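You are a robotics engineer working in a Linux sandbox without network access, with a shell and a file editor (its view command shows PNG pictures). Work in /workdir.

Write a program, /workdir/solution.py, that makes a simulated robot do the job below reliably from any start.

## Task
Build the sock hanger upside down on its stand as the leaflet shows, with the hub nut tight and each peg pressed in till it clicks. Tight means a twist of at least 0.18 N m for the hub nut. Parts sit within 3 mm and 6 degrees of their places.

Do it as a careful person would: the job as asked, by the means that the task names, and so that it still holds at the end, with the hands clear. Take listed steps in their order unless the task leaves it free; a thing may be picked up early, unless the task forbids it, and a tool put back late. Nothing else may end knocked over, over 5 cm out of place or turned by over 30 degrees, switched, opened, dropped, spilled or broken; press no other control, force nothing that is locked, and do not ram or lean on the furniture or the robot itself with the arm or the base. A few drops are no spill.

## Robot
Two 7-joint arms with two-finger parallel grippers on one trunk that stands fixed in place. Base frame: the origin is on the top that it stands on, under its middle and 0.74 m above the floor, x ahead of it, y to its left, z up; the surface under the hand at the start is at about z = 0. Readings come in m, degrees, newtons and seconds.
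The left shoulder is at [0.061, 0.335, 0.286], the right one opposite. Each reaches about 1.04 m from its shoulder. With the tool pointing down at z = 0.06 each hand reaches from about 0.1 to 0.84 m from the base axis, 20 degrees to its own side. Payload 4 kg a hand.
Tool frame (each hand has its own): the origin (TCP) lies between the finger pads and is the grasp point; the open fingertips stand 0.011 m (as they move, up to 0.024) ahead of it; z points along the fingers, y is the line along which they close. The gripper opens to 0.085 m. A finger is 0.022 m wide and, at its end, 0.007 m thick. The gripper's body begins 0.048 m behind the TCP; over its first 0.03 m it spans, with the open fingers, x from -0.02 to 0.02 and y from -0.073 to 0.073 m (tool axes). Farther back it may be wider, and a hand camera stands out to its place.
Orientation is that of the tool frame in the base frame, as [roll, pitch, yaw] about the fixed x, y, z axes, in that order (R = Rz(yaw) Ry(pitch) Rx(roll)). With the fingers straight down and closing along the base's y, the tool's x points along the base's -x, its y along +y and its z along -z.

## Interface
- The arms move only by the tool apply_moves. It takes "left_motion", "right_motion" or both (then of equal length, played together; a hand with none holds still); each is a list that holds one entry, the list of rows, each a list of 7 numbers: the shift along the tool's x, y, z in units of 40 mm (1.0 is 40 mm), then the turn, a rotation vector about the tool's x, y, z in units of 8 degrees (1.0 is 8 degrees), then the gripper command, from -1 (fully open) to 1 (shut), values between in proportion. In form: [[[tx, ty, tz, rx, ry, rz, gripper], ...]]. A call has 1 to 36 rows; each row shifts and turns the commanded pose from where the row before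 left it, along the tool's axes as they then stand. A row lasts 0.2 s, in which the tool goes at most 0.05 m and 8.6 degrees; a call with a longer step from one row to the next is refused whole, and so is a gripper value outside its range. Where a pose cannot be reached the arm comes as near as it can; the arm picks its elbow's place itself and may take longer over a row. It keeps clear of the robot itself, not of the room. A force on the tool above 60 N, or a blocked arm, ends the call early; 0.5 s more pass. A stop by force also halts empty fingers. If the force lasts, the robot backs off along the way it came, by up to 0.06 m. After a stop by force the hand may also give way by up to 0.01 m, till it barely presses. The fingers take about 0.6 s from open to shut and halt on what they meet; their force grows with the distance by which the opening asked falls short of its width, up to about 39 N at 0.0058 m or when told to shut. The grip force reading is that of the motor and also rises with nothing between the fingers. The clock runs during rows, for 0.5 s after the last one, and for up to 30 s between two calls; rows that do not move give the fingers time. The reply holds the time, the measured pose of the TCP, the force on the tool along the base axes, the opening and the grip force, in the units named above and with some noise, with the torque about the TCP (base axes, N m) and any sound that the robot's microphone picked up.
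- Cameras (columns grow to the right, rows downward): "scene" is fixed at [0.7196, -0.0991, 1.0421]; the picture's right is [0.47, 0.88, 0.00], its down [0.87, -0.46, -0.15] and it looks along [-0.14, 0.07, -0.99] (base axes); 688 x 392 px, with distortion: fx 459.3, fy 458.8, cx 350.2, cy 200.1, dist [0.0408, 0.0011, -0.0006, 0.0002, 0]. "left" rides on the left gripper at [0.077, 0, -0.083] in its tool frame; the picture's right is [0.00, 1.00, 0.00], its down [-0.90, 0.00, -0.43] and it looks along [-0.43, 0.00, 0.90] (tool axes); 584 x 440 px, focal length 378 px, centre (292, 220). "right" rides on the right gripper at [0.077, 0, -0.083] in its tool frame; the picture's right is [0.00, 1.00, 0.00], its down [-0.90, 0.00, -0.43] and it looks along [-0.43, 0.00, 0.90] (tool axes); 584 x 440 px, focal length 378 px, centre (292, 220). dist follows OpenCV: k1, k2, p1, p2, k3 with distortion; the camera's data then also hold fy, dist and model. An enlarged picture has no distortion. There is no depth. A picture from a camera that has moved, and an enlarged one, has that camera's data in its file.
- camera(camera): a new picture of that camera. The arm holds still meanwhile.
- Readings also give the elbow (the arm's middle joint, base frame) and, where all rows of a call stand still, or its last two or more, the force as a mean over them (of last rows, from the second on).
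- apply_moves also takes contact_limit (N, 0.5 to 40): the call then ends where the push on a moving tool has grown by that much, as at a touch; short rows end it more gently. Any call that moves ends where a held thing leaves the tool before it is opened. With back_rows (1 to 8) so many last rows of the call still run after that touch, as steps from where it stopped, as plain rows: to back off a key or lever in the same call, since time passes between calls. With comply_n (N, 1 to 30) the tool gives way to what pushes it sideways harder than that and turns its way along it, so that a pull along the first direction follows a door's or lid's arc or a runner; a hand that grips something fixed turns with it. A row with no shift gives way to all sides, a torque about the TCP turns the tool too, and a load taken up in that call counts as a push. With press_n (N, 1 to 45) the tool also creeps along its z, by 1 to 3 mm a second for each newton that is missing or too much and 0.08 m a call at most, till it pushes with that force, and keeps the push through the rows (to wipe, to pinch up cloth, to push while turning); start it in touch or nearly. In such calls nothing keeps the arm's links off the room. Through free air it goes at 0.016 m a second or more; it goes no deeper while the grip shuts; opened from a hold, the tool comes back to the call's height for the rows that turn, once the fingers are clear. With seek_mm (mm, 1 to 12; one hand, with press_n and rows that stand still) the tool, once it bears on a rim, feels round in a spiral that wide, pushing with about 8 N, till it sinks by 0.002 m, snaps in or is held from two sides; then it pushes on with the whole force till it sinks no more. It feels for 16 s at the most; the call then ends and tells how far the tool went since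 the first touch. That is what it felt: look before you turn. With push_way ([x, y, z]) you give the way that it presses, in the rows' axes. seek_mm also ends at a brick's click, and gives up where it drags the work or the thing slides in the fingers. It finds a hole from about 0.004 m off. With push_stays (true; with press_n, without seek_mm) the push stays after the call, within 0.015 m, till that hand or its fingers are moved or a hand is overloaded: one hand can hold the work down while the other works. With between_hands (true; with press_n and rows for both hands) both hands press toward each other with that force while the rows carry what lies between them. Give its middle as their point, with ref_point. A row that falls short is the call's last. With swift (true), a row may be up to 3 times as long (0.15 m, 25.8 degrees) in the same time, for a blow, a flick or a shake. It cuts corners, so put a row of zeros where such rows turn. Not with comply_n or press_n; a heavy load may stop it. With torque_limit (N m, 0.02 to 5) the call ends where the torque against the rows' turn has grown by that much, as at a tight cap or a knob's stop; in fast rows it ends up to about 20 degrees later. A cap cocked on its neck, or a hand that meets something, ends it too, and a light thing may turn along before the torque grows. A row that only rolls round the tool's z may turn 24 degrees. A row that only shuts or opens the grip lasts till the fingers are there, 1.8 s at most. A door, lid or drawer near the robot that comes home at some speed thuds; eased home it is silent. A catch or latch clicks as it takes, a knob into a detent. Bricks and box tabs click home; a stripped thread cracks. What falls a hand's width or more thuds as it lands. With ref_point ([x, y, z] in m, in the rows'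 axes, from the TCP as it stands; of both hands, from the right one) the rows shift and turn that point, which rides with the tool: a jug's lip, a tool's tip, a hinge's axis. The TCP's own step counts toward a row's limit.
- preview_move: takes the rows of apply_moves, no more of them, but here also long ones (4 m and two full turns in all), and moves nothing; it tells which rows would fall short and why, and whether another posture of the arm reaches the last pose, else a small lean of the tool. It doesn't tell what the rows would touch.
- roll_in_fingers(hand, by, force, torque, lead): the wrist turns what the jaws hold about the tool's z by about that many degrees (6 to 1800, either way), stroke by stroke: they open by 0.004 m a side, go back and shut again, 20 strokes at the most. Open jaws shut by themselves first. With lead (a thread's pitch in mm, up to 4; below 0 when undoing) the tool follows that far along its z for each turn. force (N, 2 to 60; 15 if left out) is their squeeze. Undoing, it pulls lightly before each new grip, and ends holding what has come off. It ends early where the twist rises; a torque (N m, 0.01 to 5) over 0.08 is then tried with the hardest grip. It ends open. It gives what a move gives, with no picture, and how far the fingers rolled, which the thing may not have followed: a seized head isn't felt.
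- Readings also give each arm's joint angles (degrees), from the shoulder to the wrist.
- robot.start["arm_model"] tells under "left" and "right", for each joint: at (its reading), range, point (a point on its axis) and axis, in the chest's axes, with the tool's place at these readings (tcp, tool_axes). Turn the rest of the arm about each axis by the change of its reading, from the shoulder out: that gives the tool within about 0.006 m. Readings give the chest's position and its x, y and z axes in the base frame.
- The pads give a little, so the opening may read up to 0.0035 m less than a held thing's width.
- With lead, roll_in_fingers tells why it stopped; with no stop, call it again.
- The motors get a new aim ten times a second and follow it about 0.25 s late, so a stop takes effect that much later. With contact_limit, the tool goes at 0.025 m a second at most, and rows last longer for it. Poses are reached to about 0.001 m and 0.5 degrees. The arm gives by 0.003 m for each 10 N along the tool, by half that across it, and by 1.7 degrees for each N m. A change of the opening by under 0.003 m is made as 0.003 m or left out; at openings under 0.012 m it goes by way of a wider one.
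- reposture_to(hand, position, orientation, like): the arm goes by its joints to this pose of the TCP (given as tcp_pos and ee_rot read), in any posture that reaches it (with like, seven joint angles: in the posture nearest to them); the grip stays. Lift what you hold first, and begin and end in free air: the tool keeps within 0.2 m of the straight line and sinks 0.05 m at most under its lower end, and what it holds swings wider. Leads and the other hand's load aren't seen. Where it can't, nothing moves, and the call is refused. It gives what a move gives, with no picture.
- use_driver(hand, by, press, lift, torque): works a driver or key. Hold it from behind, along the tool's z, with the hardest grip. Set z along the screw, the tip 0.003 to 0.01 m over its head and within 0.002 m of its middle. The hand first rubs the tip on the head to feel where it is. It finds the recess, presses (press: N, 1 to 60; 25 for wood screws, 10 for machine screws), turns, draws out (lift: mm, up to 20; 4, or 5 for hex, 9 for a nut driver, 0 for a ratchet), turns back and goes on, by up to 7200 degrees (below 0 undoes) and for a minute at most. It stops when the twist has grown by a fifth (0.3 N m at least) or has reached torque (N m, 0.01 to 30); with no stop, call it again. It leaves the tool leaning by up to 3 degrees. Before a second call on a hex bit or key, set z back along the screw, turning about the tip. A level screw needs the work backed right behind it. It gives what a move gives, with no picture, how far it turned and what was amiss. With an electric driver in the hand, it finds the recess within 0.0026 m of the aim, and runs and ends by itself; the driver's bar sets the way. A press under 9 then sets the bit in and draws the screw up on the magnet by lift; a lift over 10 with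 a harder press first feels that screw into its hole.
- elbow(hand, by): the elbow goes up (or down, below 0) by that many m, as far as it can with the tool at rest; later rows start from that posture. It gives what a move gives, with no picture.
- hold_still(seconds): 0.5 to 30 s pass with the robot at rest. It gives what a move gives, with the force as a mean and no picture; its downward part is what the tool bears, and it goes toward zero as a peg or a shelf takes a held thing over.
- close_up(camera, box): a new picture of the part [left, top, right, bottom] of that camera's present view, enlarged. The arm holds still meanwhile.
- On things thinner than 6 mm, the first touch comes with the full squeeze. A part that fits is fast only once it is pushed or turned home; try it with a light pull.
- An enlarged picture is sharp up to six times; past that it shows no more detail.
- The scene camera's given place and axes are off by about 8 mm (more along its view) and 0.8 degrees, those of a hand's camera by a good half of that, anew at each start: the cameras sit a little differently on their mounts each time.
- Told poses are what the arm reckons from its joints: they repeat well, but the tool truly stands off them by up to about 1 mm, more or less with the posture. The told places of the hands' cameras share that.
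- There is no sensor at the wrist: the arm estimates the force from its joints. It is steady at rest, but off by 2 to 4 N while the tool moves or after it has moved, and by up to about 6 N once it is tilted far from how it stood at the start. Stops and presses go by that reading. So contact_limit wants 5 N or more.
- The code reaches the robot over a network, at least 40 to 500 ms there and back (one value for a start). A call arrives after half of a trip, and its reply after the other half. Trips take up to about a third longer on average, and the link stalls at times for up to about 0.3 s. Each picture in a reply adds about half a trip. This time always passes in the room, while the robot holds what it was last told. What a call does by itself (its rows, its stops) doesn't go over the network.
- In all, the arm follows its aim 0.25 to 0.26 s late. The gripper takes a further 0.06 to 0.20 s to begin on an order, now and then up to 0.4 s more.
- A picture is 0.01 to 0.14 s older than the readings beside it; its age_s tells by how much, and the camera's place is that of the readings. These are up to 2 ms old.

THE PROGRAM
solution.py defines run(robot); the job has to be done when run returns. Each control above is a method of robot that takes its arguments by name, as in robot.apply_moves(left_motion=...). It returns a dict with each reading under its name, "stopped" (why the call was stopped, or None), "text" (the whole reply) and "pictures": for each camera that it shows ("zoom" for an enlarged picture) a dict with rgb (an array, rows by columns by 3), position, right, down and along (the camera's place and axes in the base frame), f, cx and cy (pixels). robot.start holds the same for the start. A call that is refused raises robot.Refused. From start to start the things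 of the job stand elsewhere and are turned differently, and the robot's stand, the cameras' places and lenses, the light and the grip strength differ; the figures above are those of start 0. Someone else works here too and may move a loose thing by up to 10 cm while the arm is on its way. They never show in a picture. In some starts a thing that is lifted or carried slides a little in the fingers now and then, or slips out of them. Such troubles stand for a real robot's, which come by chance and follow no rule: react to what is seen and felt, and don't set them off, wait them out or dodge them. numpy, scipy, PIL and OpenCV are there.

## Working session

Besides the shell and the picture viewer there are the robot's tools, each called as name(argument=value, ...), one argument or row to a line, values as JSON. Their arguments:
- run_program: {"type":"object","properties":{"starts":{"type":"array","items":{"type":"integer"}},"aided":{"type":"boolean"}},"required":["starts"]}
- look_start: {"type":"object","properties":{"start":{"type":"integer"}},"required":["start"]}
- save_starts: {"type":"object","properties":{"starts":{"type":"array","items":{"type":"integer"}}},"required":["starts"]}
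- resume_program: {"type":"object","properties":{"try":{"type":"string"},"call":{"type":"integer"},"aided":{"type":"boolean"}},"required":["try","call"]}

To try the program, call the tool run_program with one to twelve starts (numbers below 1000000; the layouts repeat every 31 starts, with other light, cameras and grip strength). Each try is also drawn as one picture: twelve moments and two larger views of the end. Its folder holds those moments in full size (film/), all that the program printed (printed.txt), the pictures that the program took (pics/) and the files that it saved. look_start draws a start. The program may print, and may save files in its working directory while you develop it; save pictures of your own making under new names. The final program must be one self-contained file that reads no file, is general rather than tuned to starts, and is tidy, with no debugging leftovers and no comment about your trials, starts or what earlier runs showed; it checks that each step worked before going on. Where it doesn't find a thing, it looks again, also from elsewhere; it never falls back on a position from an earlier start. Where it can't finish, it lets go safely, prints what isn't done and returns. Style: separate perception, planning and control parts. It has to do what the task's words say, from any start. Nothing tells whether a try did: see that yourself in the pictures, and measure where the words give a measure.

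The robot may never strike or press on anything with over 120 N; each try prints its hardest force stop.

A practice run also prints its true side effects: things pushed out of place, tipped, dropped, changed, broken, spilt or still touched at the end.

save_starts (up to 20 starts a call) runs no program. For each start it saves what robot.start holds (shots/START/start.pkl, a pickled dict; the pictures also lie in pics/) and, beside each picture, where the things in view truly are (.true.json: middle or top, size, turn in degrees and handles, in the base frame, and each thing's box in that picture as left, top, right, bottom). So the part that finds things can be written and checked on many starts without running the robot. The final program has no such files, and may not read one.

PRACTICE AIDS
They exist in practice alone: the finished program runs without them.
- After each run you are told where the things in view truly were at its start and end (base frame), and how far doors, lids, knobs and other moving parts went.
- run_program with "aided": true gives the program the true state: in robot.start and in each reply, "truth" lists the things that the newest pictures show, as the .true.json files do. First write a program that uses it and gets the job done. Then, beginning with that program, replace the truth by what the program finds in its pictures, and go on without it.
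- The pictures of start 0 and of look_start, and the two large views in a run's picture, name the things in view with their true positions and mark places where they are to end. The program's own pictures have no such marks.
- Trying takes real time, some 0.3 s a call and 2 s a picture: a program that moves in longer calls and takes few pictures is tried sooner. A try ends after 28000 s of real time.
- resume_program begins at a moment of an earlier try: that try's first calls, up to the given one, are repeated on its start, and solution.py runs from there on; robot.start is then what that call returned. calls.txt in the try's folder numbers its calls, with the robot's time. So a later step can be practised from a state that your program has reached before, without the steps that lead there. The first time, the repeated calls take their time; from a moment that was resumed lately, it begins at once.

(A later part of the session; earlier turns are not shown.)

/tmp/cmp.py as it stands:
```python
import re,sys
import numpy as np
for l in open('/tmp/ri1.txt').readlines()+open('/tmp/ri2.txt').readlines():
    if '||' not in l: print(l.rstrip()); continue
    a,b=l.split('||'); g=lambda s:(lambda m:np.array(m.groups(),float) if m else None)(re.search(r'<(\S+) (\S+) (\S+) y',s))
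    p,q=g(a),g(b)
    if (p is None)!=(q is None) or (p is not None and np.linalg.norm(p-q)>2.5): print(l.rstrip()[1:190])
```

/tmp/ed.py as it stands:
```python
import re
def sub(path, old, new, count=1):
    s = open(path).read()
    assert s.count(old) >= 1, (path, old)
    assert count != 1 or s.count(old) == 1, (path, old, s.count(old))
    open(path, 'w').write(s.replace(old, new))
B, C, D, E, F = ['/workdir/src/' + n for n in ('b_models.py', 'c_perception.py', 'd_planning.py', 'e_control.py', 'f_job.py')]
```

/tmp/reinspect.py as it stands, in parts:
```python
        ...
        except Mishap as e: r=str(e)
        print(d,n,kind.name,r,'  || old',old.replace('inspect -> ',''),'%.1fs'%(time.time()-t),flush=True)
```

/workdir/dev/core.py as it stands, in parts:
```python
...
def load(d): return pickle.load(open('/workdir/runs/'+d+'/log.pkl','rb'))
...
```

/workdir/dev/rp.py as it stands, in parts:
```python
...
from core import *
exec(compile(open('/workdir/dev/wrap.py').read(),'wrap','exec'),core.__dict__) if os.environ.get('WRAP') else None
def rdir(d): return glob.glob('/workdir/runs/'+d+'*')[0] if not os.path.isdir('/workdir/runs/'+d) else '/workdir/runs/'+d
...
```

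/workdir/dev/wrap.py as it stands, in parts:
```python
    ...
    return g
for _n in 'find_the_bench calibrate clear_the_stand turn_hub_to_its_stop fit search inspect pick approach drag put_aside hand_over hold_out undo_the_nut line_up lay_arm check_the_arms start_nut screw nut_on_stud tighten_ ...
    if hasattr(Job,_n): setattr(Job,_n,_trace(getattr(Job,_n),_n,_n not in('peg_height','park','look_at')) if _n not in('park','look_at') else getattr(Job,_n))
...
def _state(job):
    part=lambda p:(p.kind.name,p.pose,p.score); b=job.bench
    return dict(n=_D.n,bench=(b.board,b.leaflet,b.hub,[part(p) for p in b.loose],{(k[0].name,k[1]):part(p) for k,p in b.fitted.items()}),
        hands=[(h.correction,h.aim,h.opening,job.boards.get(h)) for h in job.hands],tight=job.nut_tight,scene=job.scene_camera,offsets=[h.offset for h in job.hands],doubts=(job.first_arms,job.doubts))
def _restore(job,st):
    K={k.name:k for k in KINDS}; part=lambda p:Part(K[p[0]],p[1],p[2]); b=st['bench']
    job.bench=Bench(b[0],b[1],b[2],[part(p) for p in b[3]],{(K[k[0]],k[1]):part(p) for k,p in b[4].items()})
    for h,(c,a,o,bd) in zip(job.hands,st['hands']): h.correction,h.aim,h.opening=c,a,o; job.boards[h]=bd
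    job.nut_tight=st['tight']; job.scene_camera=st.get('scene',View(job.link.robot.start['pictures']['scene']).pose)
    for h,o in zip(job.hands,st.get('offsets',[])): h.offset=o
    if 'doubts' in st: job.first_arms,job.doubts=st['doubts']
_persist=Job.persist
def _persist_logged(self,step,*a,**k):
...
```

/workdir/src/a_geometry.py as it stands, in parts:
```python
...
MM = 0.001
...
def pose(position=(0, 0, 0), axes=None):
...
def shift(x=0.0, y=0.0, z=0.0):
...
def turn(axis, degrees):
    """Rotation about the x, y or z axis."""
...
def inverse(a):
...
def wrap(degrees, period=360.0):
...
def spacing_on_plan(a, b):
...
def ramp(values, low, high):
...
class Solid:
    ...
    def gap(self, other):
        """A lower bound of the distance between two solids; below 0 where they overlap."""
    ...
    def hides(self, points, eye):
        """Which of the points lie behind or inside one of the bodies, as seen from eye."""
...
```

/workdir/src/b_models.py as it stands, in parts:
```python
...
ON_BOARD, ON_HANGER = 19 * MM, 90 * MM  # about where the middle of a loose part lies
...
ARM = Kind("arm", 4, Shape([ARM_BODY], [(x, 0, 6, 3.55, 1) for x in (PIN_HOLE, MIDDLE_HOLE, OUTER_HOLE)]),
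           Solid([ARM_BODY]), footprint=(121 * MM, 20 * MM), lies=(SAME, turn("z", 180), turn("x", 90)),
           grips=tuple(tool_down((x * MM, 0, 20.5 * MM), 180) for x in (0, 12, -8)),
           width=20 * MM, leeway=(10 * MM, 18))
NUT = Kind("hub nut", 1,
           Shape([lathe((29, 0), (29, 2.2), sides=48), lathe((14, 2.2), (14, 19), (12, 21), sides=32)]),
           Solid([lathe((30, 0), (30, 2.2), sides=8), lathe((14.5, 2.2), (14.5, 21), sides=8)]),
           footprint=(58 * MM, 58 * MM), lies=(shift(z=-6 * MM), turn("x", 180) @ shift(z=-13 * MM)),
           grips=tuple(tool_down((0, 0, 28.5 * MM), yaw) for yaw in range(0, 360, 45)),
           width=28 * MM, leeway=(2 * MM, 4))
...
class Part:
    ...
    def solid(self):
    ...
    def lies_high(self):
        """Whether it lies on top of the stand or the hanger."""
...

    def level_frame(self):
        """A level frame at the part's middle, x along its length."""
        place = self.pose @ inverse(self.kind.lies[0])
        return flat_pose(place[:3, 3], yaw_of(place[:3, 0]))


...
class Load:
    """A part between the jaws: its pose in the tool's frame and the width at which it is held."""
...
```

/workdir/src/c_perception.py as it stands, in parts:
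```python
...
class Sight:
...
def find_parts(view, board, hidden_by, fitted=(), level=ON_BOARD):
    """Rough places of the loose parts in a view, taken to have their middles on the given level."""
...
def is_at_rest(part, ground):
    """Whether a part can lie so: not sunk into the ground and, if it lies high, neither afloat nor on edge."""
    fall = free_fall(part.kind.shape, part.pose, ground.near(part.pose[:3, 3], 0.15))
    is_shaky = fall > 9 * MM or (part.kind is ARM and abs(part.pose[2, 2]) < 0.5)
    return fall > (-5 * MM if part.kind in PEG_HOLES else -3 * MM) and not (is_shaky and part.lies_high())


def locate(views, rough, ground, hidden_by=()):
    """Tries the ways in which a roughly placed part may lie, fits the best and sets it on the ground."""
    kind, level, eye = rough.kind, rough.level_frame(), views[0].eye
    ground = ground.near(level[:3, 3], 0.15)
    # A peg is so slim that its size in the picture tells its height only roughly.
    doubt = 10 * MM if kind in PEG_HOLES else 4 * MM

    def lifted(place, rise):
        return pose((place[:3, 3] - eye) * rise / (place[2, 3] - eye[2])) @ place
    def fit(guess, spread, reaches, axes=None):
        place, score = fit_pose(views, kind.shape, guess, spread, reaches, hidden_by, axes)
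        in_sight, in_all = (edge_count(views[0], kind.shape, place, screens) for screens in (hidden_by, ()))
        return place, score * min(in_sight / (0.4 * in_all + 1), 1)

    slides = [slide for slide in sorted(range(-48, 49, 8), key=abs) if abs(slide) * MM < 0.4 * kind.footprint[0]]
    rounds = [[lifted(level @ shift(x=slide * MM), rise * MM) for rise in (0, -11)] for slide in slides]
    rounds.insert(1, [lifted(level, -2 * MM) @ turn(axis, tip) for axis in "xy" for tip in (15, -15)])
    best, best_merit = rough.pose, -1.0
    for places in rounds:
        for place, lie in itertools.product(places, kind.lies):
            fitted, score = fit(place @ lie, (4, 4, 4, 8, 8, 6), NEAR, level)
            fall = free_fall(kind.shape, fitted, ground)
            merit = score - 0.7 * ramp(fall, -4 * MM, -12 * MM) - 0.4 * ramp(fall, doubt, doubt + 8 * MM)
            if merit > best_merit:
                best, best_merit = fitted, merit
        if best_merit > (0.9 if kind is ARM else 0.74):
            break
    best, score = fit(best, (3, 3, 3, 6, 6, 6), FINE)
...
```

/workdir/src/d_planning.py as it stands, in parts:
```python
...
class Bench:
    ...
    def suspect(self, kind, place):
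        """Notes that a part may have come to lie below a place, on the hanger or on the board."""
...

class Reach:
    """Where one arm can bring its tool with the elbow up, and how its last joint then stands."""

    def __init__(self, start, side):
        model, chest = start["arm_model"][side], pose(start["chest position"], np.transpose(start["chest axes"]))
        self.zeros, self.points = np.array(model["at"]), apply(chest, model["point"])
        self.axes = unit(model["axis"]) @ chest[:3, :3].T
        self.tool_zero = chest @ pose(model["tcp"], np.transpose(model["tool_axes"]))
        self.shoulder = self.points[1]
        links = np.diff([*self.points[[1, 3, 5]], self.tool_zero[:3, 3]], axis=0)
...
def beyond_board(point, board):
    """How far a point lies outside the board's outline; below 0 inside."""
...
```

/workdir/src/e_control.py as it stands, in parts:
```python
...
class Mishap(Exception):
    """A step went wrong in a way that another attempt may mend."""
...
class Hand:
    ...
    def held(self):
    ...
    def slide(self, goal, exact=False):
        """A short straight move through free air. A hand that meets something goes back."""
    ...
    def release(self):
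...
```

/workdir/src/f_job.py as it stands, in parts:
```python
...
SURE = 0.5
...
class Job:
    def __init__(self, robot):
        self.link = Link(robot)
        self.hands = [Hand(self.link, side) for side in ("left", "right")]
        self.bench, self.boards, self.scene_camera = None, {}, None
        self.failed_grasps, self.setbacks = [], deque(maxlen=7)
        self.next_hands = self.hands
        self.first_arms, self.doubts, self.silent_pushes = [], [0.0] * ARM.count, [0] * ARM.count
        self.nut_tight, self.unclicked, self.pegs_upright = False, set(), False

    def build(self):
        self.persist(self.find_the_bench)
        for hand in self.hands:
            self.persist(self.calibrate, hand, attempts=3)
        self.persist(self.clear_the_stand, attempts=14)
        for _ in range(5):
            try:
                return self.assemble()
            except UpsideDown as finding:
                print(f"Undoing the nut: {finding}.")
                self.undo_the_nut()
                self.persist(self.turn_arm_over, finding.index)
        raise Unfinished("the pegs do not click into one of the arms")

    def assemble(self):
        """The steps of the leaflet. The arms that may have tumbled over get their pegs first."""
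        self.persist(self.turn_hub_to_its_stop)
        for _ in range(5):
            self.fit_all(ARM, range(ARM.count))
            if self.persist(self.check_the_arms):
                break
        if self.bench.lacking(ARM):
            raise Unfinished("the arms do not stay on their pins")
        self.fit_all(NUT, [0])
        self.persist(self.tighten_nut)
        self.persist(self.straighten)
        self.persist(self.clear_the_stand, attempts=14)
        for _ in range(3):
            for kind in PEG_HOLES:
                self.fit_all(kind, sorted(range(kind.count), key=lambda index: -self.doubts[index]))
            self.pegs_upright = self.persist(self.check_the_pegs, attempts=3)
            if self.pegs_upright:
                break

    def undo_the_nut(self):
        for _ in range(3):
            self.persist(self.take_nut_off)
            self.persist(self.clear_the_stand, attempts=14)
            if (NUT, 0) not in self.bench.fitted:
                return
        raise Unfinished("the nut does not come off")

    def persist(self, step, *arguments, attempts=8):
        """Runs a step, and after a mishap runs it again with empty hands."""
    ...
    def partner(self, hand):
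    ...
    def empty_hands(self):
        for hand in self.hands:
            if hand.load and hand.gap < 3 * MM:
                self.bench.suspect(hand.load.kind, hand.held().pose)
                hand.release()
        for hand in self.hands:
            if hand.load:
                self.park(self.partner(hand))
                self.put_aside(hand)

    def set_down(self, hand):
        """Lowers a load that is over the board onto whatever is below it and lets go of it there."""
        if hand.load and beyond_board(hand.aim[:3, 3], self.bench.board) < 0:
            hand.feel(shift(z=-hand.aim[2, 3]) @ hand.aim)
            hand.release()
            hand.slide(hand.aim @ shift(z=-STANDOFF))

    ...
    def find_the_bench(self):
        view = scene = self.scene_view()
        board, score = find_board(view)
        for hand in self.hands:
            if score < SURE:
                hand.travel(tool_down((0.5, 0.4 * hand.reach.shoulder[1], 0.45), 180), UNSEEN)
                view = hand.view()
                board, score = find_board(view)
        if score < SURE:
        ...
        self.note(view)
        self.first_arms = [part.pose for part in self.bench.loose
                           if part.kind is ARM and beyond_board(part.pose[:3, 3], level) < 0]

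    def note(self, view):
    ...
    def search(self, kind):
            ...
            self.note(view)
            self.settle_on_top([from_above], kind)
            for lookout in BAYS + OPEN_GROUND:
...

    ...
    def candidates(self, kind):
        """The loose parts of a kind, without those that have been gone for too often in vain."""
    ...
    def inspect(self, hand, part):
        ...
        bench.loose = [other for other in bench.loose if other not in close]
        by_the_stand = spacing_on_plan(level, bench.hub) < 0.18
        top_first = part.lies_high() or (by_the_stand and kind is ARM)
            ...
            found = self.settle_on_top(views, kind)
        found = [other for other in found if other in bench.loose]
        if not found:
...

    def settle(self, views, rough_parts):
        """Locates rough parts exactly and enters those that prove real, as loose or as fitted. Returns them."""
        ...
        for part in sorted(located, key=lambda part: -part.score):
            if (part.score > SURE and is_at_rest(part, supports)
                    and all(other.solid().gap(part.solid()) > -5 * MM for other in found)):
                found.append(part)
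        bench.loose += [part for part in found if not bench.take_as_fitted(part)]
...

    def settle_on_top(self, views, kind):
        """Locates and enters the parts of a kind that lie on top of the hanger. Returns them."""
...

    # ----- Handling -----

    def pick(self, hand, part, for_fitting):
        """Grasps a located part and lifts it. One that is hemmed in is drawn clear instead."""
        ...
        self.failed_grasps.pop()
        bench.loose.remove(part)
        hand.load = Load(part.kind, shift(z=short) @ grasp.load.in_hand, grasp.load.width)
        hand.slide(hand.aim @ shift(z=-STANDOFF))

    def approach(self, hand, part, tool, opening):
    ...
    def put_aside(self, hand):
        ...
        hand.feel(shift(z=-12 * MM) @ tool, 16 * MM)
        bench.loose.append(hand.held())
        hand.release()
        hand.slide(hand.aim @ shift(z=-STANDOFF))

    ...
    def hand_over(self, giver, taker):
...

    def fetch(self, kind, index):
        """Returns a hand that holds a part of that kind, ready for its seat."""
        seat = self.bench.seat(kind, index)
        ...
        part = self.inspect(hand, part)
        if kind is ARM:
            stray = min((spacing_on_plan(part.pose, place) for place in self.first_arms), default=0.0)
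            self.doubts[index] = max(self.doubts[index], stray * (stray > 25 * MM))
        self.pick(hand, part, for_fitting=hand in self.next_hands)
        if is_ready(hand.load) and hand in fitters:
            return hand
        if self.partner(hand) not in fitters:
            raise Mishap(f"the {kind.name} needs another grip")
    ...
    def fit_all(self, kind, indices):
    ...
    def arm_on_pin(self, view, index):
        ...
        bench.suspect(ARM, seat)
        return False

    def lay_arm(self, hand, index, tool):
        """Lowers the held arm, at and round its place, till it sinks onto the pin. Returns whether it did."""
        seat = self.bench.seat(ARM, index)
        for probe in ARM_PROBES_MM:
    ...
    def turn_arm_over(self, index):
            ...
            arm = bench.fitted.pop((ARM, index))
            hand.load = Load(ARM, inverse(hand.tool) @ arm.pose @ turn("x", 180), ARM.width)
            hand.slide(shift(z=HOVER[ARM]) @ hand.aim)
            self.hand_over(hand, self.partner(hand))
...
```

```bash
cd /workdir; cp -r src /tmp/src_026; cat > /tmp/e4.py <<'E'
exec(open('/tmp/ed.py').read())
sub(B,'''    def level_frame(self):
''','''    def is_on_edge(self):
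        return self.kind is ARM and abs(self.pose[2, 2]) < 0.5

    def level_frame(self):
''')
sub(C,'''    is_shaky = fall > 9 * MM or (part.kind is ARM and abs(part.pose[2, 2]) < 0.5)
''','''    is_shaky = fall > 9 * MM or part.is_on_edge()
''')
sub(C,'''    best, best_merit = rough.pose, -1.0
    for places in rounds:
''','''    if kind is ARM:
        # An arm may lean on the stand like a ramp.
        rounds[2:2] = [[lifted(level, ON_BOARD + rise - level[2, 3]) @ turn("y", tip * way) @ shift(x=slide * MM)
                        for tip, rise in ((28, 28 * MM), (45, 42 * MM)) for way in (1, -1)] for slide in (0, 8, -8)]
    best, best_merit = rough.pose, -1.0
    for places in rounds:
''')
sub(D,'''class Reach:
''','''class Doubts:
    """The chance that each arm lies on its back: its two faces look alike, but pegs click into only one."""

    def __init__(self):
        self.loose, self.in_hand, self.on_pins = [], 0.0, [0.0] * ARM.count

    def first_seen(self, arm, board):
        """An arm that lies well clear of the board has most likely toppled off its edge and rolled over."""
        self.loose.append((25 * MM, arm.pose, 0.8 * ramp(beyond_board(arm.pose[:3, 3], board), 10 * MM, 26 * MM)))

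    def picked_up(self, arm):
        near = [k for k, (radius, place, _) in enumerate(self.loose) if spacing_on_plan(place, arm.pose) < radius]
        chance = self.loose.pop(min(near, key=lambda k: self.loose[k][0]))[2] if near else 0.1
        self.in_hand = 0.4 if arm.is_on_edge() else chance

    def let_go(self, arm):
        """The farther an arm falls, the less is known of where it lands and how."""
        chance = self.in_hand if arm.pose[2, 2] > -0.5 else 1 - self.in_hand
        fall = ramp(arm.pose[2, 3] - ON_BOARD, 20 * MM, 100 * MM)
        self.loose.append((25 * MM + 0.1 * fall, arm.pose, chance + 0.6 * fall * (0.5 - chance)))


class Reach:
''')
sub(F,'''        self.first_arms, self.doubts, self.silent_pushes = [], [0.0] * ARM.count, [0] * ARM.count
''','''        self.doubts, self.silent_pushes = Doubts(), [0] * ARM.count
''')
sub(F,'''                self.undo_the_nut()
                self.persist(self.turn_arm_over, finding.index)
''','''                self.doubts.on_pins[finding.index] = 0.9
                self.undo_the_nut()
                self.turn_arms_over()
''')
sub(F,'''            self.fit_all(ARM, range(ARM.count))
            if self.persist(self.check_the_arms):
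''','''            self.fit_all(ARM, range(ARM.count))
            self.turn_arms_over()
            if self.persist(self.check_the_arms):
''')
sub(F,'''key=lambda index: -self.doubts[index]))''','''key=lambda index: -self.doubts.on_pins[index]))''')
sub(F,'''    def undo_the_nut(self):
''','''    def turn_arms_over(self):
        for index in range(ARM.count):
            if self.doubts.on_pins[index] > 0.5:
                self.persist(self.turn_arm_over, index)

    def undo_the_nut(self):
''')
sub(F,'''                self.bench.suspect(hand.load.kind, hand.held().pose)
                hand.release()
''','''                self.bench.suspect(hand.load.kind, hand.held().pose)
                self.leave_load(hand)
''')
sub(F,'''    def set_down(self, hand):
''','''    def leave_load(self, hand):
        if hand.load.kind is ARM:
            self.doubts.let_go(hand.held())
        hand.release()

    def set_down(self, hand):
''')
sub(F,'''        self.first_arms = [part.pose for part in self.bench.loose
                           if part.kind is ARM and beyond_board(part.pose[:3, 3], level) < 0]
''','''        for arm in self.candidates(ARM):
            self.doubts.first_seen(arm, level)
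''')
sub(F,'''        bench.loose.remove(part)
        hand.load =''','''        bench.loose.remove(part)
        if part.kind is ARM:
            self.doubts.picked_up(part)
        hand.load =''')
sub(F,'''        bench.loose.append(hand.held())
        hand.release()
''','''        bench.loose.append(hand.held())
        self.leave_load(hand)
''')
sub(F,'''        if kind is ARM:
            stray = min((spacing_on_plan(part.pose, place) for place in self.first_arms), default=0.0)
            self.doubts[index] = max(self.doubts[index], stray * (stray > 25 * MM))
''','''        if part.is_on_edge():
            self.take_flat(hand, part)
            raise Mishap("the arm stood on edge")
''')
sub(F,'''    def fetch(self, kind, index):
''','''    def take_flat(self, hand, arm):
        """Passes an arm that stands on edge to the other hand, which can lay it flat.

        One that has tipped over the board's edge has its upper face turned away from the board.
        """
        if arm.pose[:3, 2] @ (arm.pose - self.bench.board)[:3, 3] < 0:
            arm.pose = arm.pose @ turn("x", 180)
        self.pick(hand, arm, for_fitting=True)
        self.hand_over(hand, self.partner(hand))

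    def fetch(self, kind, index):
''')
sub(F,'''            return False
        hand.release()
        hand.slide(shift(z=45 * MM) @ over)
''','''            return False
        self.doubts.on_pins[index] = self.doubts.in_hand
        hand.release()
        hand.slide(shift(z=45 * MM) @ over)
''')
sub(F,'''            hand.load = Load(ARM, inverse(hand.tool) @ arm.pose @ turn("x", 180), ARM.width)
''','''            self.doubts.in_hand = 1 - self.doubts.on_pins[index]
            hand.load = Load(ARM, inverse(hand.tool) @ arm.pose @ turn("x", 180), ARM.width)
''')
W='/workdir/dev/wrap.py'
sub(W,"doubts=(job.first_arms,job.doubts))","chances=(list(job.doubts.loose),job.doubts.in_hand,list(job.doubts.on_pins)))")
sub(W,"    if 'doubts' in st: job.first_arms,job.doubts=st['doubts']\n","    if 'chances' in st: job.doubts.loose,job.doubts.in_hand,job.doubts.on_pins=st['chances']\n")
sub(W,"hand_over hold_out","hand_over take_flat hold_out")
E
python /tmp/e4.py; cd dev; python lint.py; export ONLY=arm; (timeout 560 python /tmp/reinspect.py 026_start28 026_start24 026_start25 025_start22 025_start20 025_start18 024_start16 024_start17 > /tmp/ri1.txt 2>&1 &) ; timeout 560 python /tmp/reinspect.py 026_start29 026_start30 026_start26 026_start27 025_start21 025_start23 024_start19 > /tmp/ri2.txt 2>&1; sleep 5; wc -l /tmp/ri?.txt; python /tmp/cmp.py
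```

```text
unused top ['run']
unused def run
unused local start_nut {'_index'}
long []
   50 /tmp/ri1.txt
   45 /tmp/ri2.txt
   95 total
26_start28 137 arm <529.4 -88.0 51.1 y-74.0 t34> s0.98   || old arm<522.6 -57.8 22.2 y17.6 t87> s0.54 14.8s
26_start28 143 arm <529.5 -87.9 51.0 y-74.1 t34> s0.99   || old arm<532.9 -97.7 82.7 y106.3 t2> s0.58 4.0s
26_start28 155 arm <529.0 -88.0 51.3 y-74.1 t34> s0.99   || old arm<520.0 -76.5 23.5 y18.6 t88> s0.55 6.4s
26_start28 187 arm <534.0 -132.0 59.5 y120.7 t45> s0.61   || old arm<516.7 -103.4 18.0 y-59.2 t0> s0.98 13.4s
25_start22 108 arm <680.9 -172.4 13.7 y-78.8 t22> s0.90   || old PRINT Trying again: no loose arm lies where one was expected. 12.9s
25_start22 115 arm <680.9 -171.9 14.9 y-78.9 t21> s0.91   || old PRINT Trying again: no loose arm lies where one was expected. 1.5s
24_start16 489 arm no loose arm lies where one was expected   || old arm<574.9 -175.9 84.5 y-136.0 t88> s0.52 3.3s
24_start16 501 arm <556.2 -158.8 80.5 y-45.4 t4> s0.96   || old arm<554.6 -156.7 88.3 y134.8 t6> s0.77 4.9s
24_start16 513 arm no loose arm lies where one was expected   || old arm<595.0 -179.6 80.1 y142.4 t3> s0.78 17.6s
24_start19 326 arm <504.9 -122.7 27.2 y90.0 t4> s0.75   || old arm<503.8 -169.8 17.5 y-179.9 t1> s0.81 64.9s
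24_start19 344 arm <400.0 -186.8 20.8 y47.7 t10> s0.75   || old arm<393.0 -195.3 22.3 y-131.5 t10> s0.80 49.5s
24_start19 531 arm <435.6 80.5 82.9 y-53.5 t2> s0.95   || old arm<383.8 -10.6 19.1 y179.9 t1> s0.97 20.1s
24_start19 611 arm no loose arm lies where one was expected   || old arm<383.7 -8.9 16.4 y179.5 t0> s0.98 20.1s
```

```bash
cd /workdir; cat > /tmp/e5.py <<'E'
exec(open('/tmp/ed.py').read())
s=open(F).read()
a=s.index("        by_the_stand = spacing_on_plan(level"); b=s.index("        found = [other for other in found if other in bench.loose]")
s=s[:a]+'''        rough = [other for other in close if not other.lies_high()]
        if spacing_on_plan(level, bench.hub) < 0.18:
            rough += self.seen_on_top(view, kind)
        found = [other for other in self.settle(views, rough) if other.kind is kind]
        if not found and kind is NUT:
            # White on a pale table is easily overlooked, but its outline cannot be mistaken.
            found = self.settle(views, [Part(NUT, level @ NUT.lies[0])])
'''+s[b:]
a=s.index("    def settle_on_top"); b=s.index("    # ----- Handling -----")
s=s[:a]+'''    def seen_on_top(self, view, kind):
        """Rough places of the parts of a kind, if they lie on top of the hanger."""
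        bench = self.bench
        return [part for part in find_parts(view, bench.board, [], bench.fitted.values(), ON_HANGER)
                if part.kind is kind and spacing_on_plan(part.pose, bench.hub) < 0.14]

'''+s[b:]
open(F,'w').write(s)
sub(F,"self.settle_on_top([from_above], kind)","self.settle([from_above], self.seen_on_top(from_above, kind))")
sub(F,'''            if (part.score > SURE and is_at_rest(part, supports)
                    and all(other.solid().gap(part.solid()) > -5 * MM for other in found)):
''','''            if (part.score > SURE + 0.1 * part.lies_high() and is_at_rest(part, supports)
                    and not any(are_rivals(part, other, views[0].eye) for other in found)):
''')
sub(C,'''def locate(views''','''def are_rivals(one, other, eye):
    """Whether two fitted parts cannot both be real: they overlap, or stem from one patch of the picture."""
    in_line = any(a.solid().hides(b.pose[None, :3, 3], eye)[0] for a, b in ((one, other), (other, one)))
    return one.solid().gap(other.solid()) < -5 * MM or (in_line and one.kind is other.kind)


def locate(views''')
E
python /tmp/e5.py; python dev/lint.py 2>/dev/null || (cd dev; python lint.py)
sed -i "s/        print(d,n,kind.name,r,/        high=[(p.kind.name,f(p.pose),round(p.score,2)) for p in bench.loose if p.lies_high()]\n        if high: print('   HIGH',d,n,high)\n        print(d,n,kind.name,r,/" /tmp/reinspect.py
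unset ONLY; (python /tmp/reinspect.py 026_start28 026_start24 026_start25 025_start22 025_start20 025_start18 024_start16 024_start17 > /tmp/ri1.txt 2>&1 &) ; python /tmp/reinspect.py 026_start29 026_start30 026_start26 026_start27 025_start21 025_start23 024_start18 > /tmp/ri2.txt 2>&1; while pgrep -f reinspect.py >/dev/null; do sleep 5; done; wc -l /tmp/ri?.txt; python /tmp/cmp.py
```

```text
unused top ['run']
unused def run
unused local start_nut {'_index'}
long []
Still running in the background as job /tmp/bash_jobs.1000/8120ea788cf1 (pid 11468).
```

```bash
pgrep -af reinspect | cut -c1-120; wc -l /tmp/ri?.txt; python /tmp/cmp.py
```

```text
  168 /tmp/ri1.txt
  149 /tmp/ri2.txt
  317 total
26_start28 137 arm <529.4 -88.0 51.1 y-74.0 t34> s0.98   || old arm<522.6 -57.8 22.2 y17.6 t87> s0.54 16.7s
26_start28 143 arm <529.5 -87.9 51.0 y-74.1 t34> s0.99   || old arm<532.9 -97.7 82.7 y106.3 t2> s0.58 8.0s
26_start28 155 arm <529.0 -88.1 51.4 y-74.1 t34> s0.99   || old arm<520.0 -76.5 23.5 y18.6 t88> s0.55 11.4s
26_start25 68 yellow peg no loose yellow peg lies where one was expected   || old yellow peg<412.3 115.3 19.2 y-146.9 t87> s0.84 1.8s
26_start25 83 yellow peg no loose yellow peg lies where one was expected   || old yellow peg<625.9 93.6 19.5 y90.0 t88> s0.85 8.6s
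26_start25 94 yellow peg <455.0 196.4 21.4 y135.8 t87> s0.52   || old yellow peg<412.2 115.3 19.9 y-146.9 t86> s0.79 34.5s
26_start25 99 yellow peg no loose yellow peg lies where one was expected   || old yellow peg<412.4 115.1 20.0 y-146.9 t86> s0.77 40.3s
26_start25 105 yellow peg no loose yellow peg lies where one was expected   || old yellow peg<412.3 115.1 19.5 y-146.9 t88> s0.79 2.5s
25_start22 108 arm <680.9 -172.4 13.7 y-78.8 t22> s0.90   || old PRINT Trying again: no loose arm lies where one was expected. 14.2s
25_start22 115 arm <680.9 -171.9 14.9 y-78.9 t21> s0.91   || old PRINT Trying again: no loose arm lies where one was expected. 1.7s
25_start18 293 yellow peg <687.2 305.7 14.9 y157.2 t72> s0.89   || old yellow peg<688.9 304.6 20.4 y157.3 t71> s0.92 1.4s
24_start16 55 yellow peg <406.5 -138.0 18.4 y-139.9 t84> s0.55   || old yellow peg<408.8 -140.5 18.5 y-139.5 t85> s0.57 17.1s
24_start16 489 arm no loose arm lies where one was expected   || old arm<574.9 -175.9 84.5 y-136.0 t88> s0.52 3.4s
   HIGH 024_start16 501 [('arm', '<556.2 -158.8 80.5 y-45.4 t4>', 0.96)]
24_start16 501 arm <556.2 -158.8 80.5 y-45.4 t4> s0.96   || old arm<554.6 -156.7 88.3 y134.8 t6> s0.77 5.0s
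24_start16 513 arm no loose arm lies where one was expected   || old arm<595.0 -179.6 80.1 y142.4 t3> s0.78 15.8s
25_start21 198 yellow peg <438.0 109.5 22.8 y29.5 t85> s0.77   || old yellow peg<438.5 109.7 20.3 y29.5 t86> s0.77 11.5s
24_start18 151 arm no loose arm lies where one was expected   || old arm<545.3 31.4 23.7 y39.5 t88> s0.67 13.3s
24_start18 161 arm no loose arm lies where one was expected   || old arm<561.8 12.1 22.4 y39.6 t89> s0.62 20.4s
   HIGH 024_start18 176 [('arm', '<550.7 34.9 83.0 y-50.3 t5>', 0.95)]
24_start18 176 arm <550.7 34.9 83.0 y-50.3 t5> s0.95   || old arm<545.1 33.6 22.2 y39.6 t89> s0.62 13.5s
24_start18 190 arm no loose arm lies where one was expected   || old arm<545.6 30.8 23.0 y40.8 t89> s0.67 12.9s
24_start18 204 arm no loose arm lies where one was expected   || old arm<552.2 8.3 21.9 y40.9 t87> s0.53 2.4s
24_start18 217 arm no loose arm lies where one was expected   || old arm<548.2 27.8 23.9 y40.9 t88> s0.63 12.9s
24_start18 230 arm no loose arm lies where one was expected   || old arm<546.0 32.0 23.2 y40.8 t88> s0.71 2.5s
   HIGH 024_start18 239 [('arm', '<551.7 35.7 82.4 y-49.0 t4>', 0.95)]
24_start18 239 arm <551.7 35.7 82.4 y-49.0 t4> s0.95   || old arm<566.7 9.9 26.8 y41.0 t89> s0.67 12.7s
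24_start18 256 arm no loose arm lies where one was expected   || old arm<545.5 31.7 23.4 y40.8 t88> s0.68 12.9s
24_start18 267 arm no loose arm lies where one was expected   || old arm<562.8 14.1 27.1 y41.0 t90> s0.65 20.9s
   HIGH 024_start18 284 [('arm', '<551.6 35.9 83.0 y-49.0 t4>', 0.97)]
24_start18 284 arm <551.6 35.9 83.0 y-49.0 t4> s0.97   || old arm<548.9 30.9 22.3 y40.9 t88> s0.67 16.0s
24_start18 297 arm no loose arm lies where one was expected   || old arm<545.8 32.5 23.3 y41.4 t89> s0.74 2.9s
   HIGH 024_start18 305 [('arm', '<551.9 36.0 82.6 y-48.2 t4>', 0.94)]
24_start18 305 arm <551.9 36.0 82.6 y-48.2 t4> s0.94   || old arm<567.2 11.1 27.6 y41.8 t89> s0.74 13.1s
24_start18 313 arm no loose arm lies where one was expected   || old arm<554.2 22.2 23.6 y41.7 t88> s0.62 11.1s
24_start18 328 arm no loose arm lies where one was expected   || old arm<554.9 24.3 22.0 y41.9 t88> s0.68 2.3s
24_start18 342 arm no loose arm lies where one was expected   || old arm<582.5 4.4 86.2 y133.3 t7> s0.81 2.1s
```

```bash
cd /workdir; dev/tr 026_start25 20 120 200 | grep -E 'inspect|PRINT|put_aside|locate|look_over|find_parts' | cut -c1-210
```

```text
 29 54.0 inspect (left, yellow<566.6 202.7 19.1 y-179.9 t87> s0.80)
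 31 57.0 find_parts -> (yellow<565.0 202.6 19.2 y-179.9 t87> s0.90, yellow<390.8 282.2 19.2 y-179.9 t87> s0.42, yellow<418.8 272.2 19.2 y-179.9 t87> s0.38, red<576.9 240.9 19.2 y174.1 t87> s0.84, red<
 32 57.0 locate -> yellow<573.3 202.2 19.5 y1.1 t86> s0.79
 32 57.0 locate -> red<575.6 240.9 19.3 y175.2 t87> s0.84
 32 57.0 inspect -> yellow<573.3 202.2 19.5 y1.1 t86> s0.79
 39 71.0 put_aside (left)
 39 71.0 plan_put_aside -> <618.3 92.0 34.1 y0.0 t3>
 43 80.1 inspect (left, red<575.6 240.9 19.3 y175.2 t87> s0.84)
 45 82.9 find_parts -> (yellow<584.9 399.8 19.4 y138.1 t87> s0.81, yellow<626.9 114.6 19.4 y-95.9 t87> s0.49, red<576.8 240.7 19.4 y174.1 t87> s0.89, red<386.6 376.6 19.4 y162.1 t87> s0.88, red<651.9 
 46 82.9 locate -> red<576.0 240.8 19.7 y175.1 t86> s0.85
 46 82.9 inspect -> red<576.0 240.8 19.7 y175.1 t86> s0.85
 54 93.7 put_aside (left)
 54 93.7 plan_put_aside -> <502.2 207.7 43.9 y45.0 t3>
 58 100.6 look_over (-9.185e-18, -0.05, (270), 0.16)
 60 103.3 find_parts -> (arm<473.0 -67.4 19.1 y96.2 t0> s0.67, yellow<626.5 91.1 19.2 y90.2 t87> s0.93, yellow<310.7 225.5 19.2 y132.2 t87> s0.81, yellow<402.7 113.3 19.2 y-149.8 t87> s0.73, yellow<36
 60 103.3 look_over (-0.05, 6.123e-18, (180), 0.16)
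 62 108.0 find_parts -> (arm<384.8 2.5 18.9 y102.2 t0> s0.64, arm<460.8 -3.3 18.9 y102.2 t0> s0.34, yellow<600.7 225.8 19.0 y-137.8 t87> s0.84, yellow<561.0 185.5 19.0 y-131.8 t87> s0.84, yellow<404.7
 63 113.1 inspect (right, yellow<445.0 188.2 19.0 y132.2 t87> s0.78)
 65 116.8 find_parts -> (yellow<303.9 234.5 19.4 y126.1 t87> s0.81, yellow<405.4 112.0 19.4 y-149.9 t87> s0.75, red<503.6 213.7 19.4 y-137.9 t87> s0.86, red<379.0 383.5 19.4 y162.1 t87> s0.75, red<311
 67 120.8 find_parts -> (arm<391.6 -23.1 19.0 y102.1 t0> s0.43, arm<467.6 -35.0 19.0 y96.1 t0> s0.34, hub nut<323.5 78.9 13.0 y90.1 t0> s0.46, yellow<306.1 232.5 19.1 y126.1 t87> s0.85, yellow<403.8 1
 68 120.8 locate -> yellow<412.3 115.3 19.2 y-146.9 t87> s0.84
 68 120.8 inspect -> yellow<412.3 115.3 19.2 y-146.9 t87> s0.84
 68 120.8 look_over (3.062e-18, 0.05, (90), 0.16)
 71 132.4 find_parts -> (14)
 71 132.4 inspect (left, yellow<599.3 147.4 19.3 y-131.8 t87> s0.85)
 73 137.9 find_parts -> (hub nut<674.0 299.2 12.9 y90.1 t0> s0.50, yellow<628.4 91.1 19.0 y90.1 t87> s0.86, red<502.7 215.5 19.0 y-137.9 t87> s0.84, red<657.0 202.8 19.0 y126.1 t87> s0.79)
 75 140.8 find_parts -> (yellow<626.3 92.5 19.4 y90.1 t87> s0.92, yellow<514.0 288.3 19.4 y-179.9 t87> s0.62, yellow<554.6 217.1 19.4 y-137.9 t87> s0.62, yellow<580.0 288.4 19.4 y-179.9 t87> s0.44, re
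 76 140.8 locate -> yellow<625.9 93.3 19.7 y90.2 t88> s0.89
 76 140.8 inspect -> yellow<625.9 93.3 19.7 y90.2 t88> s0.89
 78 148.0 inspect (right, yellow<641.7 -5.6 19.3 y138.2 t87> s0.84)
 80 152.5 find_parts -> (arm<700.1 -123.3 18.9 y96.0 t0> s0.83, yellow<625.9 92.7 19.0 y90.0 t87> s0.87)
 82 155.7 find_parts -> (yellow<627.9 90.4 19.3 y90.1 t87> s0.84, red<660.7 196.2 19.3 y120.1 t87> s0.44)
 83 155.7 locate -> yellow<625.9 93.6 19.5 y90.0 t88> s0.85
 83 155.7 inspect -> yellow<625.9 93.6 19.5 y90.0 t88> s0.85
 84 162.4 inspect (left, yellow<441.2 191.9 19.3 y132.2 t87> s0.78)
 86 164.8 find_parts -> (yellow<306.1 230.3 19.1 y126.1 t87> s0.84, yellow<395.0 352.8 19.1 y-179.9 t87> s0.74, yellow<517.0 341.1 19.1 y-179.9 t87> s0.73, yellow<515.0 353.1 19.1 y-179.9 t87> s0.72, 
 88 169.3 find_parts -> (arm<391.1 -7.6 19.7 y102.2 t0> s0.72, yellow<414.9 117.5 19.8 y-149.8 t87> s0.85, yellow<484.9 180.1 19.8 y138.2 t87> s0.76, yellow<496.1 282.2 19.8 y-161.8 t87> s0.67, yellow
 89 169.3 locate -> yellow<412.6 115.4 20.1 y-146.8 t86> s0.79
 89 169.3 inspect -> yellow<412.6 115.4 20.1 y-146.8 t86> s0.79
 89 169.3 inspect (left, yellow<484.9 180.1 19.8 y138.2 t87> s0.76)
 91 175.5 find_parts -> (yellow<304.1 234.0 19.5 y126.1 t87> s0.80, yellow<401.8 109.5 19.5 y-149.9 t87> s0.72, yellow<421.1 340.6 19.5 y-179.9 t87> s0.68, yellow<393.2 284.5 19.5 y-179.9 t87> s0.52, 
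 93 180.1 find_parts -> (arm<386.9 14.4 19.6 y108.2 t0> s0.46, yellow<621.0 155.7 19.7 y-131.8 t87> s0.88, yellow<412.8 115.5 19.7 y-149.8 t87> s0.85, yellow<456.9 202.1 19.7 y132.2 t87> s0.75, yellow
 94 180.1 locate -> yellow<412.2 115.3 19.9 y-146.9 t86> s0.79
 94 180.1 inspect -> yellow<412.2 115.3 19.9 y-146.9 t86> s0.79
 94 180.1 inspect (left, yellow<503.0 158.3 19.7 y132.2 t87> s0.56)
 96 184.8 find_parts -> (14)
 98 187.3 find_parts -> (arm<395.2 -11.7 19.6 y108.2 t0> s0.47, yellow<621.3 155.6 19.7 y-131.8 t87> s0.87, yellow<457.1 202.0 19.7 y132.2 t87> s0.85, yellow<415.0 117.3 19.7 y-149.8 t87> s0.84, yello
 99 187.3 locate -> yellow<412.4 115.1 20.0 y-146.9 t86> s0.77
 99 187.3 inspect -> yellow<412.4 115.1 20.0 y-146.9 t86> s0.77
100 192.8 inspect (right, yellow<503.2 158.1 19.7 y132.2 t87> s0.73)
102 196.4 find_parts -> (arm<472.5 -67.6 19.2 y96.0 t0> s0.36, yellow<406.8 109.2 19.3 y-144.0 t87> s0.82, yellow<632.2 84.6 19.3 y-96.0 t87> s0.76, yellow<560.3 284.5 19.3 y-180.0 t87> s0.34, red<507
104 200.8 find_parts -> (arm<467.7 -31.1 18.9 y96.1 t0> s0.42, arm<381.6 18.8 18.9 y102.1 t0> s0.42, hub nut<325.5 76.7 12.9 y90.1 t0> s0.46, yellow<304.1 234.3 19.0 y126.1 t87> s0.83, yellow<407.7 11
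105 200.8 locate -> arm<392.6 -16.2 19.2 y-77.5 t1> s0.83
105 200.8 locate -> yellow<412.3 115.1 19.5 y-146.9 t88> s0.79
105 200.8 inspect -> yellow<412.3 115.1 19.5 y-146.9 t88> s0.79
105 200.8 look_over (0.05, 0, (0), 0.16)
108 220.7 find_parts -> (arm<475.1 -69.9 18.5 y102.1 t0> s0.86, yellow<628.5 96.5 18.7 y96.1 t87> s0.75, yellow<405.0 108.7 18.7 y-143.9 t87> s0.64, yellow<603.7 -46.1 18.7 y132.1 t87> s0.37, red<505.
118 233.9 inspect (left, arm<393.2 -19.8 19.2 y102.2 t0> s0.89)
120 237.2 find_parts -> (arm<391.0 -15.3 19.1 y102.1 t0> s0.88, arm<473.1 -53.1 19.1 y102.1 t0> s0.65, yellow<413.0 123.8 19.2 y-149.9 t87> s0.77, yellow<437.5 55.3 19.2 y-131.9 t87> s0.50)
```

```bash
cd /workdir; ls; wc -l src/*.py; cat dev/build.sh; ls runs | tail -20; diff -r src /tmp/src_026 | head -400
```

```text
__pycache__
dev
old
pics
runs
shots
solution.py
src
start0
   237 src/a_geometry.py
   182 src/b_models.py
   454 src/c_perception.py
   479 src/d_planning.py
   239 src/e_control.py
   955 src/f_job.py
  2546 total
#!/bin/bash
# dev build: source + logging wrapper + optional extra from stdin args
cd /workdir; cat src/*.py dev/wrap.py "$@" > solution.py; python -c "import ast;ast.parse(open('/workdir/solution.py').read())"
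025_start22
025_start23
026_start24
026_start25
026_start26
026_start27
026_start28
026_start29
026_start30
fake0
fake1
fake11
fake11t
fake1t
fake3
fake5
fake5t
fake6
fake7
fake9
diff -r src/b_models.py /tmp/src_026/b_models.py
115,117d114
<     def is_on_edge(self):
<         return self.kind is ARM and abs(self.pose[2, 2]) < 0.5
< 
diff -r src/c_perception.py /tmp/src_026/c_perception.py
374c374
<     is_shaky = fall > 9 * MM or part.is_on_edge()
---
>     is_shaky = fall > 9 * MM or (part.kind is ARM and abs(part.pose[2, 2]) < 0.5)
378,383d377
< def are_rivals(one, other, eye):
<     """Whether two fitted parts cannot both be real: they overlap, or stem from one patch of the picture."""
<     in_line = any(a.solid().hides(b.pose[None, :3, 3], eye)[0] for a, b in ((one, other), (other, one)))
<     return one.solid().gap(other.solid()) < -5 * MM or (in_line and one.kind is other.kind)
< 
< 
402,405d395
<     if kind is ARM:
<         # An arm may lean on the stand like a ramp.
<         rounds[2:2] = [[lifted(level, ON_BOARD + rise - level[2, 3]) @ turn("y", tip * way) @ shift(x=slide * MM)
<                         for tip, rise in ((28, 28 * MM), (45, 42 * MM)) for way in (1, -1)] for slide in (0, 8, -8)]
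diff -r src/d_planning.py /tmp/src_026/d_planning.py
120,141d119
< class Doubts:
<     """The chance that each arm lies on its back: its two faces look alike, but pegs click into only one."""
< 
<     def __init__(self):
<         self.loose, self.in_hand, self.on_pins = [], 0.0, [0.0] * ARM.count
< 
<     def first_seen(self, arm, board):
<         """An arm that lies well clear of the board has most likely toppled off its edge and rolled over."""
<         self.loose.append((25 * MM, arm.pose, 0.8 * ramp(beyond_board(arm.pose[:3, 3], board), 10 * MM, 26 * MM)))
< 
<     def picked_up(self, arm):
<         near = [k for k, (radius, place, _) in enumerate(self.loose) if spacing_on_plan(place, arm.pose) < radius]
<         chance = self.loose.pop(min(near, key=lambda k: self.loose[k][0]))[2] if near else 0.1
<         self.in_hand = 0.4 if arm.is_on_edge() else chance
< 
<     def let_go(self, arm):
<         """The farther an arm falls, the less is known of where it lands and how."""
<         chance = self.in_hand if arm.pose[2, 2] > -0.5 else 1 - self.in_hand
<         fall = ramp(arm.pose[2, 3] - ON_BOARD, 20 * MM, 100 * MM)
<         self.loose.append((25 * MM + 0.1 * fall, arm.pose, chance + 0.6 * fall * (0.5 - chance)))
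< 
< 
diff -r src/f_job.py /tmp/src_026/f_job.py
28c28
<         self.doubts, self.silent_pushes = Doubts(), [0] * ARM.count
---
>         self.first_arms, self.doubts, self.silent_pushes = [], [0.0] * ARM.count, [0] * ARM.count
41d40
<                 self.doubts.on_pins[finding.index] = 0.9
43c42
<                 self.turn_arms_over()
---
>                 self.persist(self.turn_arm_over, finding.index)
51d49
<             self.turn_arms_over()
62c60
<                 self.fit_all(kind, sorted(range(kind.count), key=lambda index: -self.doubts.on_pins[index]))
---
>                 self.fit_all(kind, sorted(range(kind.count), key=lambda index: -self.doubts[index]))
67,71d64
<     def turn_arms_over(self):
<         for index in range(ARM.count):
<             if self.doubts.on_pins[index] > 0.5:
<                 self.persist(self.turn_arm_over, index)
< 
130c123
<                 self.leave_load(hand)
---
>                 hand.release()
136,140d128
<     def leave_load(self, hand):
<         if hand.load.kind is ARM:
<             self.doubts.let_go(hand.held())
<         hand.release()
< 
181,182c169,170
<         for arm in self.candidates(ARM):
<             self.doubts.first_seen(arm, level)
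---
>         self.first_arms = [part.pose for part in self.bench.loose
>                            if part.kind is ARM and beyond_board(part.pose[:3, 3], level) < 0]
264c252
<             self.settle([from_above], self.seen_on_top(from_above, kind))
---
>             self.settle_on_top([from_above], kind)
319,322c307,311
<         rough = [other for other in close if not other.lies_high()]
<         if spacing_on_plan(level, bench.hub) < 0.18:
<             rough += self.seen_on_top(view, kind)
<         found = [other for other in self.settle(views, rough) if other.kind is kind]
---
>         by_the_stand = spacing_on_plan(level, bench.hub) < 0.18
>         top_first = part.lies_high() or (by_the_stand and kind is ARM)
>         found = self.settle_on_top(views, kind) if top_first else []
>         below = [other for other in close if not other.lies_high() and not (found and other.kind is kind)]
>         found += [other for other in self.settle(views, below) if other.kind is kind]
325a315,316
>         if not found and by_the_stand and not top_first:
>             found = self.settle_on_top(views, kind)
337,338c328,329
<             if (part.score > SURE + 0.1 * part.lies_high() and is_at_rest(part, supports)
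<                     and not any(are_rivals(part, other, views[0].eye) for other in found)):
---
>             if (part.score > SURE and is_at_rest(part, supports)
>                     and all(other.solid().gap(part.solid()) > -5 * MM for other in found)):
343,344c334,335
<     def seen_on_top(self, view, kind):
<         """Rough places of the parts of a kind, if they lie on top of the hanger."""
---
>     def settle_on_top(self, views, kind):
>         """Locates and enters the parts of a kind that lie on top of the hanger. Returns them."""
346,347c337,339
<         return [part for part in find_parts(view, bench.board, [], bench.fitted.values(), ON_HANGER)
<                 if part.kind is kind and spacing_on_plan(part.pose, bench.hub) < 0.14]
---
>         rough = find_parts(views[0], bench.board, [], bench.fitted.values(), ON_HANGER)
>         return self.settle(views, [part for part in rough
>                                    if part.kind is kind and spacing_on_plan(part.pose, bench.hub) < 0.14])
372,373d363
<         if part.kind is ARM:
<             self.doubts.picked_up(part)
409c399
<         self.leave_load(hand)
---
>         hand.release()
453,462d442
<     def take_flat(self, hand, arm):
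<         """Passes an arm that stands on edge to the other hand, which can lay it flat.
< 
<         One that has tipped over the board's edge has its upper face turned away from the board.
<         """
<         if arm.pose[:3, 2] @ (arm.pose - self.bench.board)[:3, 3] < 0:
<             arm.pose = arm.pose @ turn("x", 180)
<         self.pick(hand, arm, for_fitting=True)
<         self.hand_over(hand, self.partner(hand))
< 
473,475c453,455
<         if part.is_on_edge():
<             self.take_flat(hand, part)
<             raise Mishap("the arm stood on edge")
---
>         if kind is ARM:
>             stray = min((spacing_on_plan(part.pose, place) for place in self.first_arms), default=0.0)
>             self.doubts[index] = max(self.doubts[index], stray * (stray > 25 * MM))
656d635
<         self.doubts.on_pins[index] = self.doubts.in_hand
709d687
<             self.doubts.in_hand = 1 - self.doubts.on_pins[index]
```

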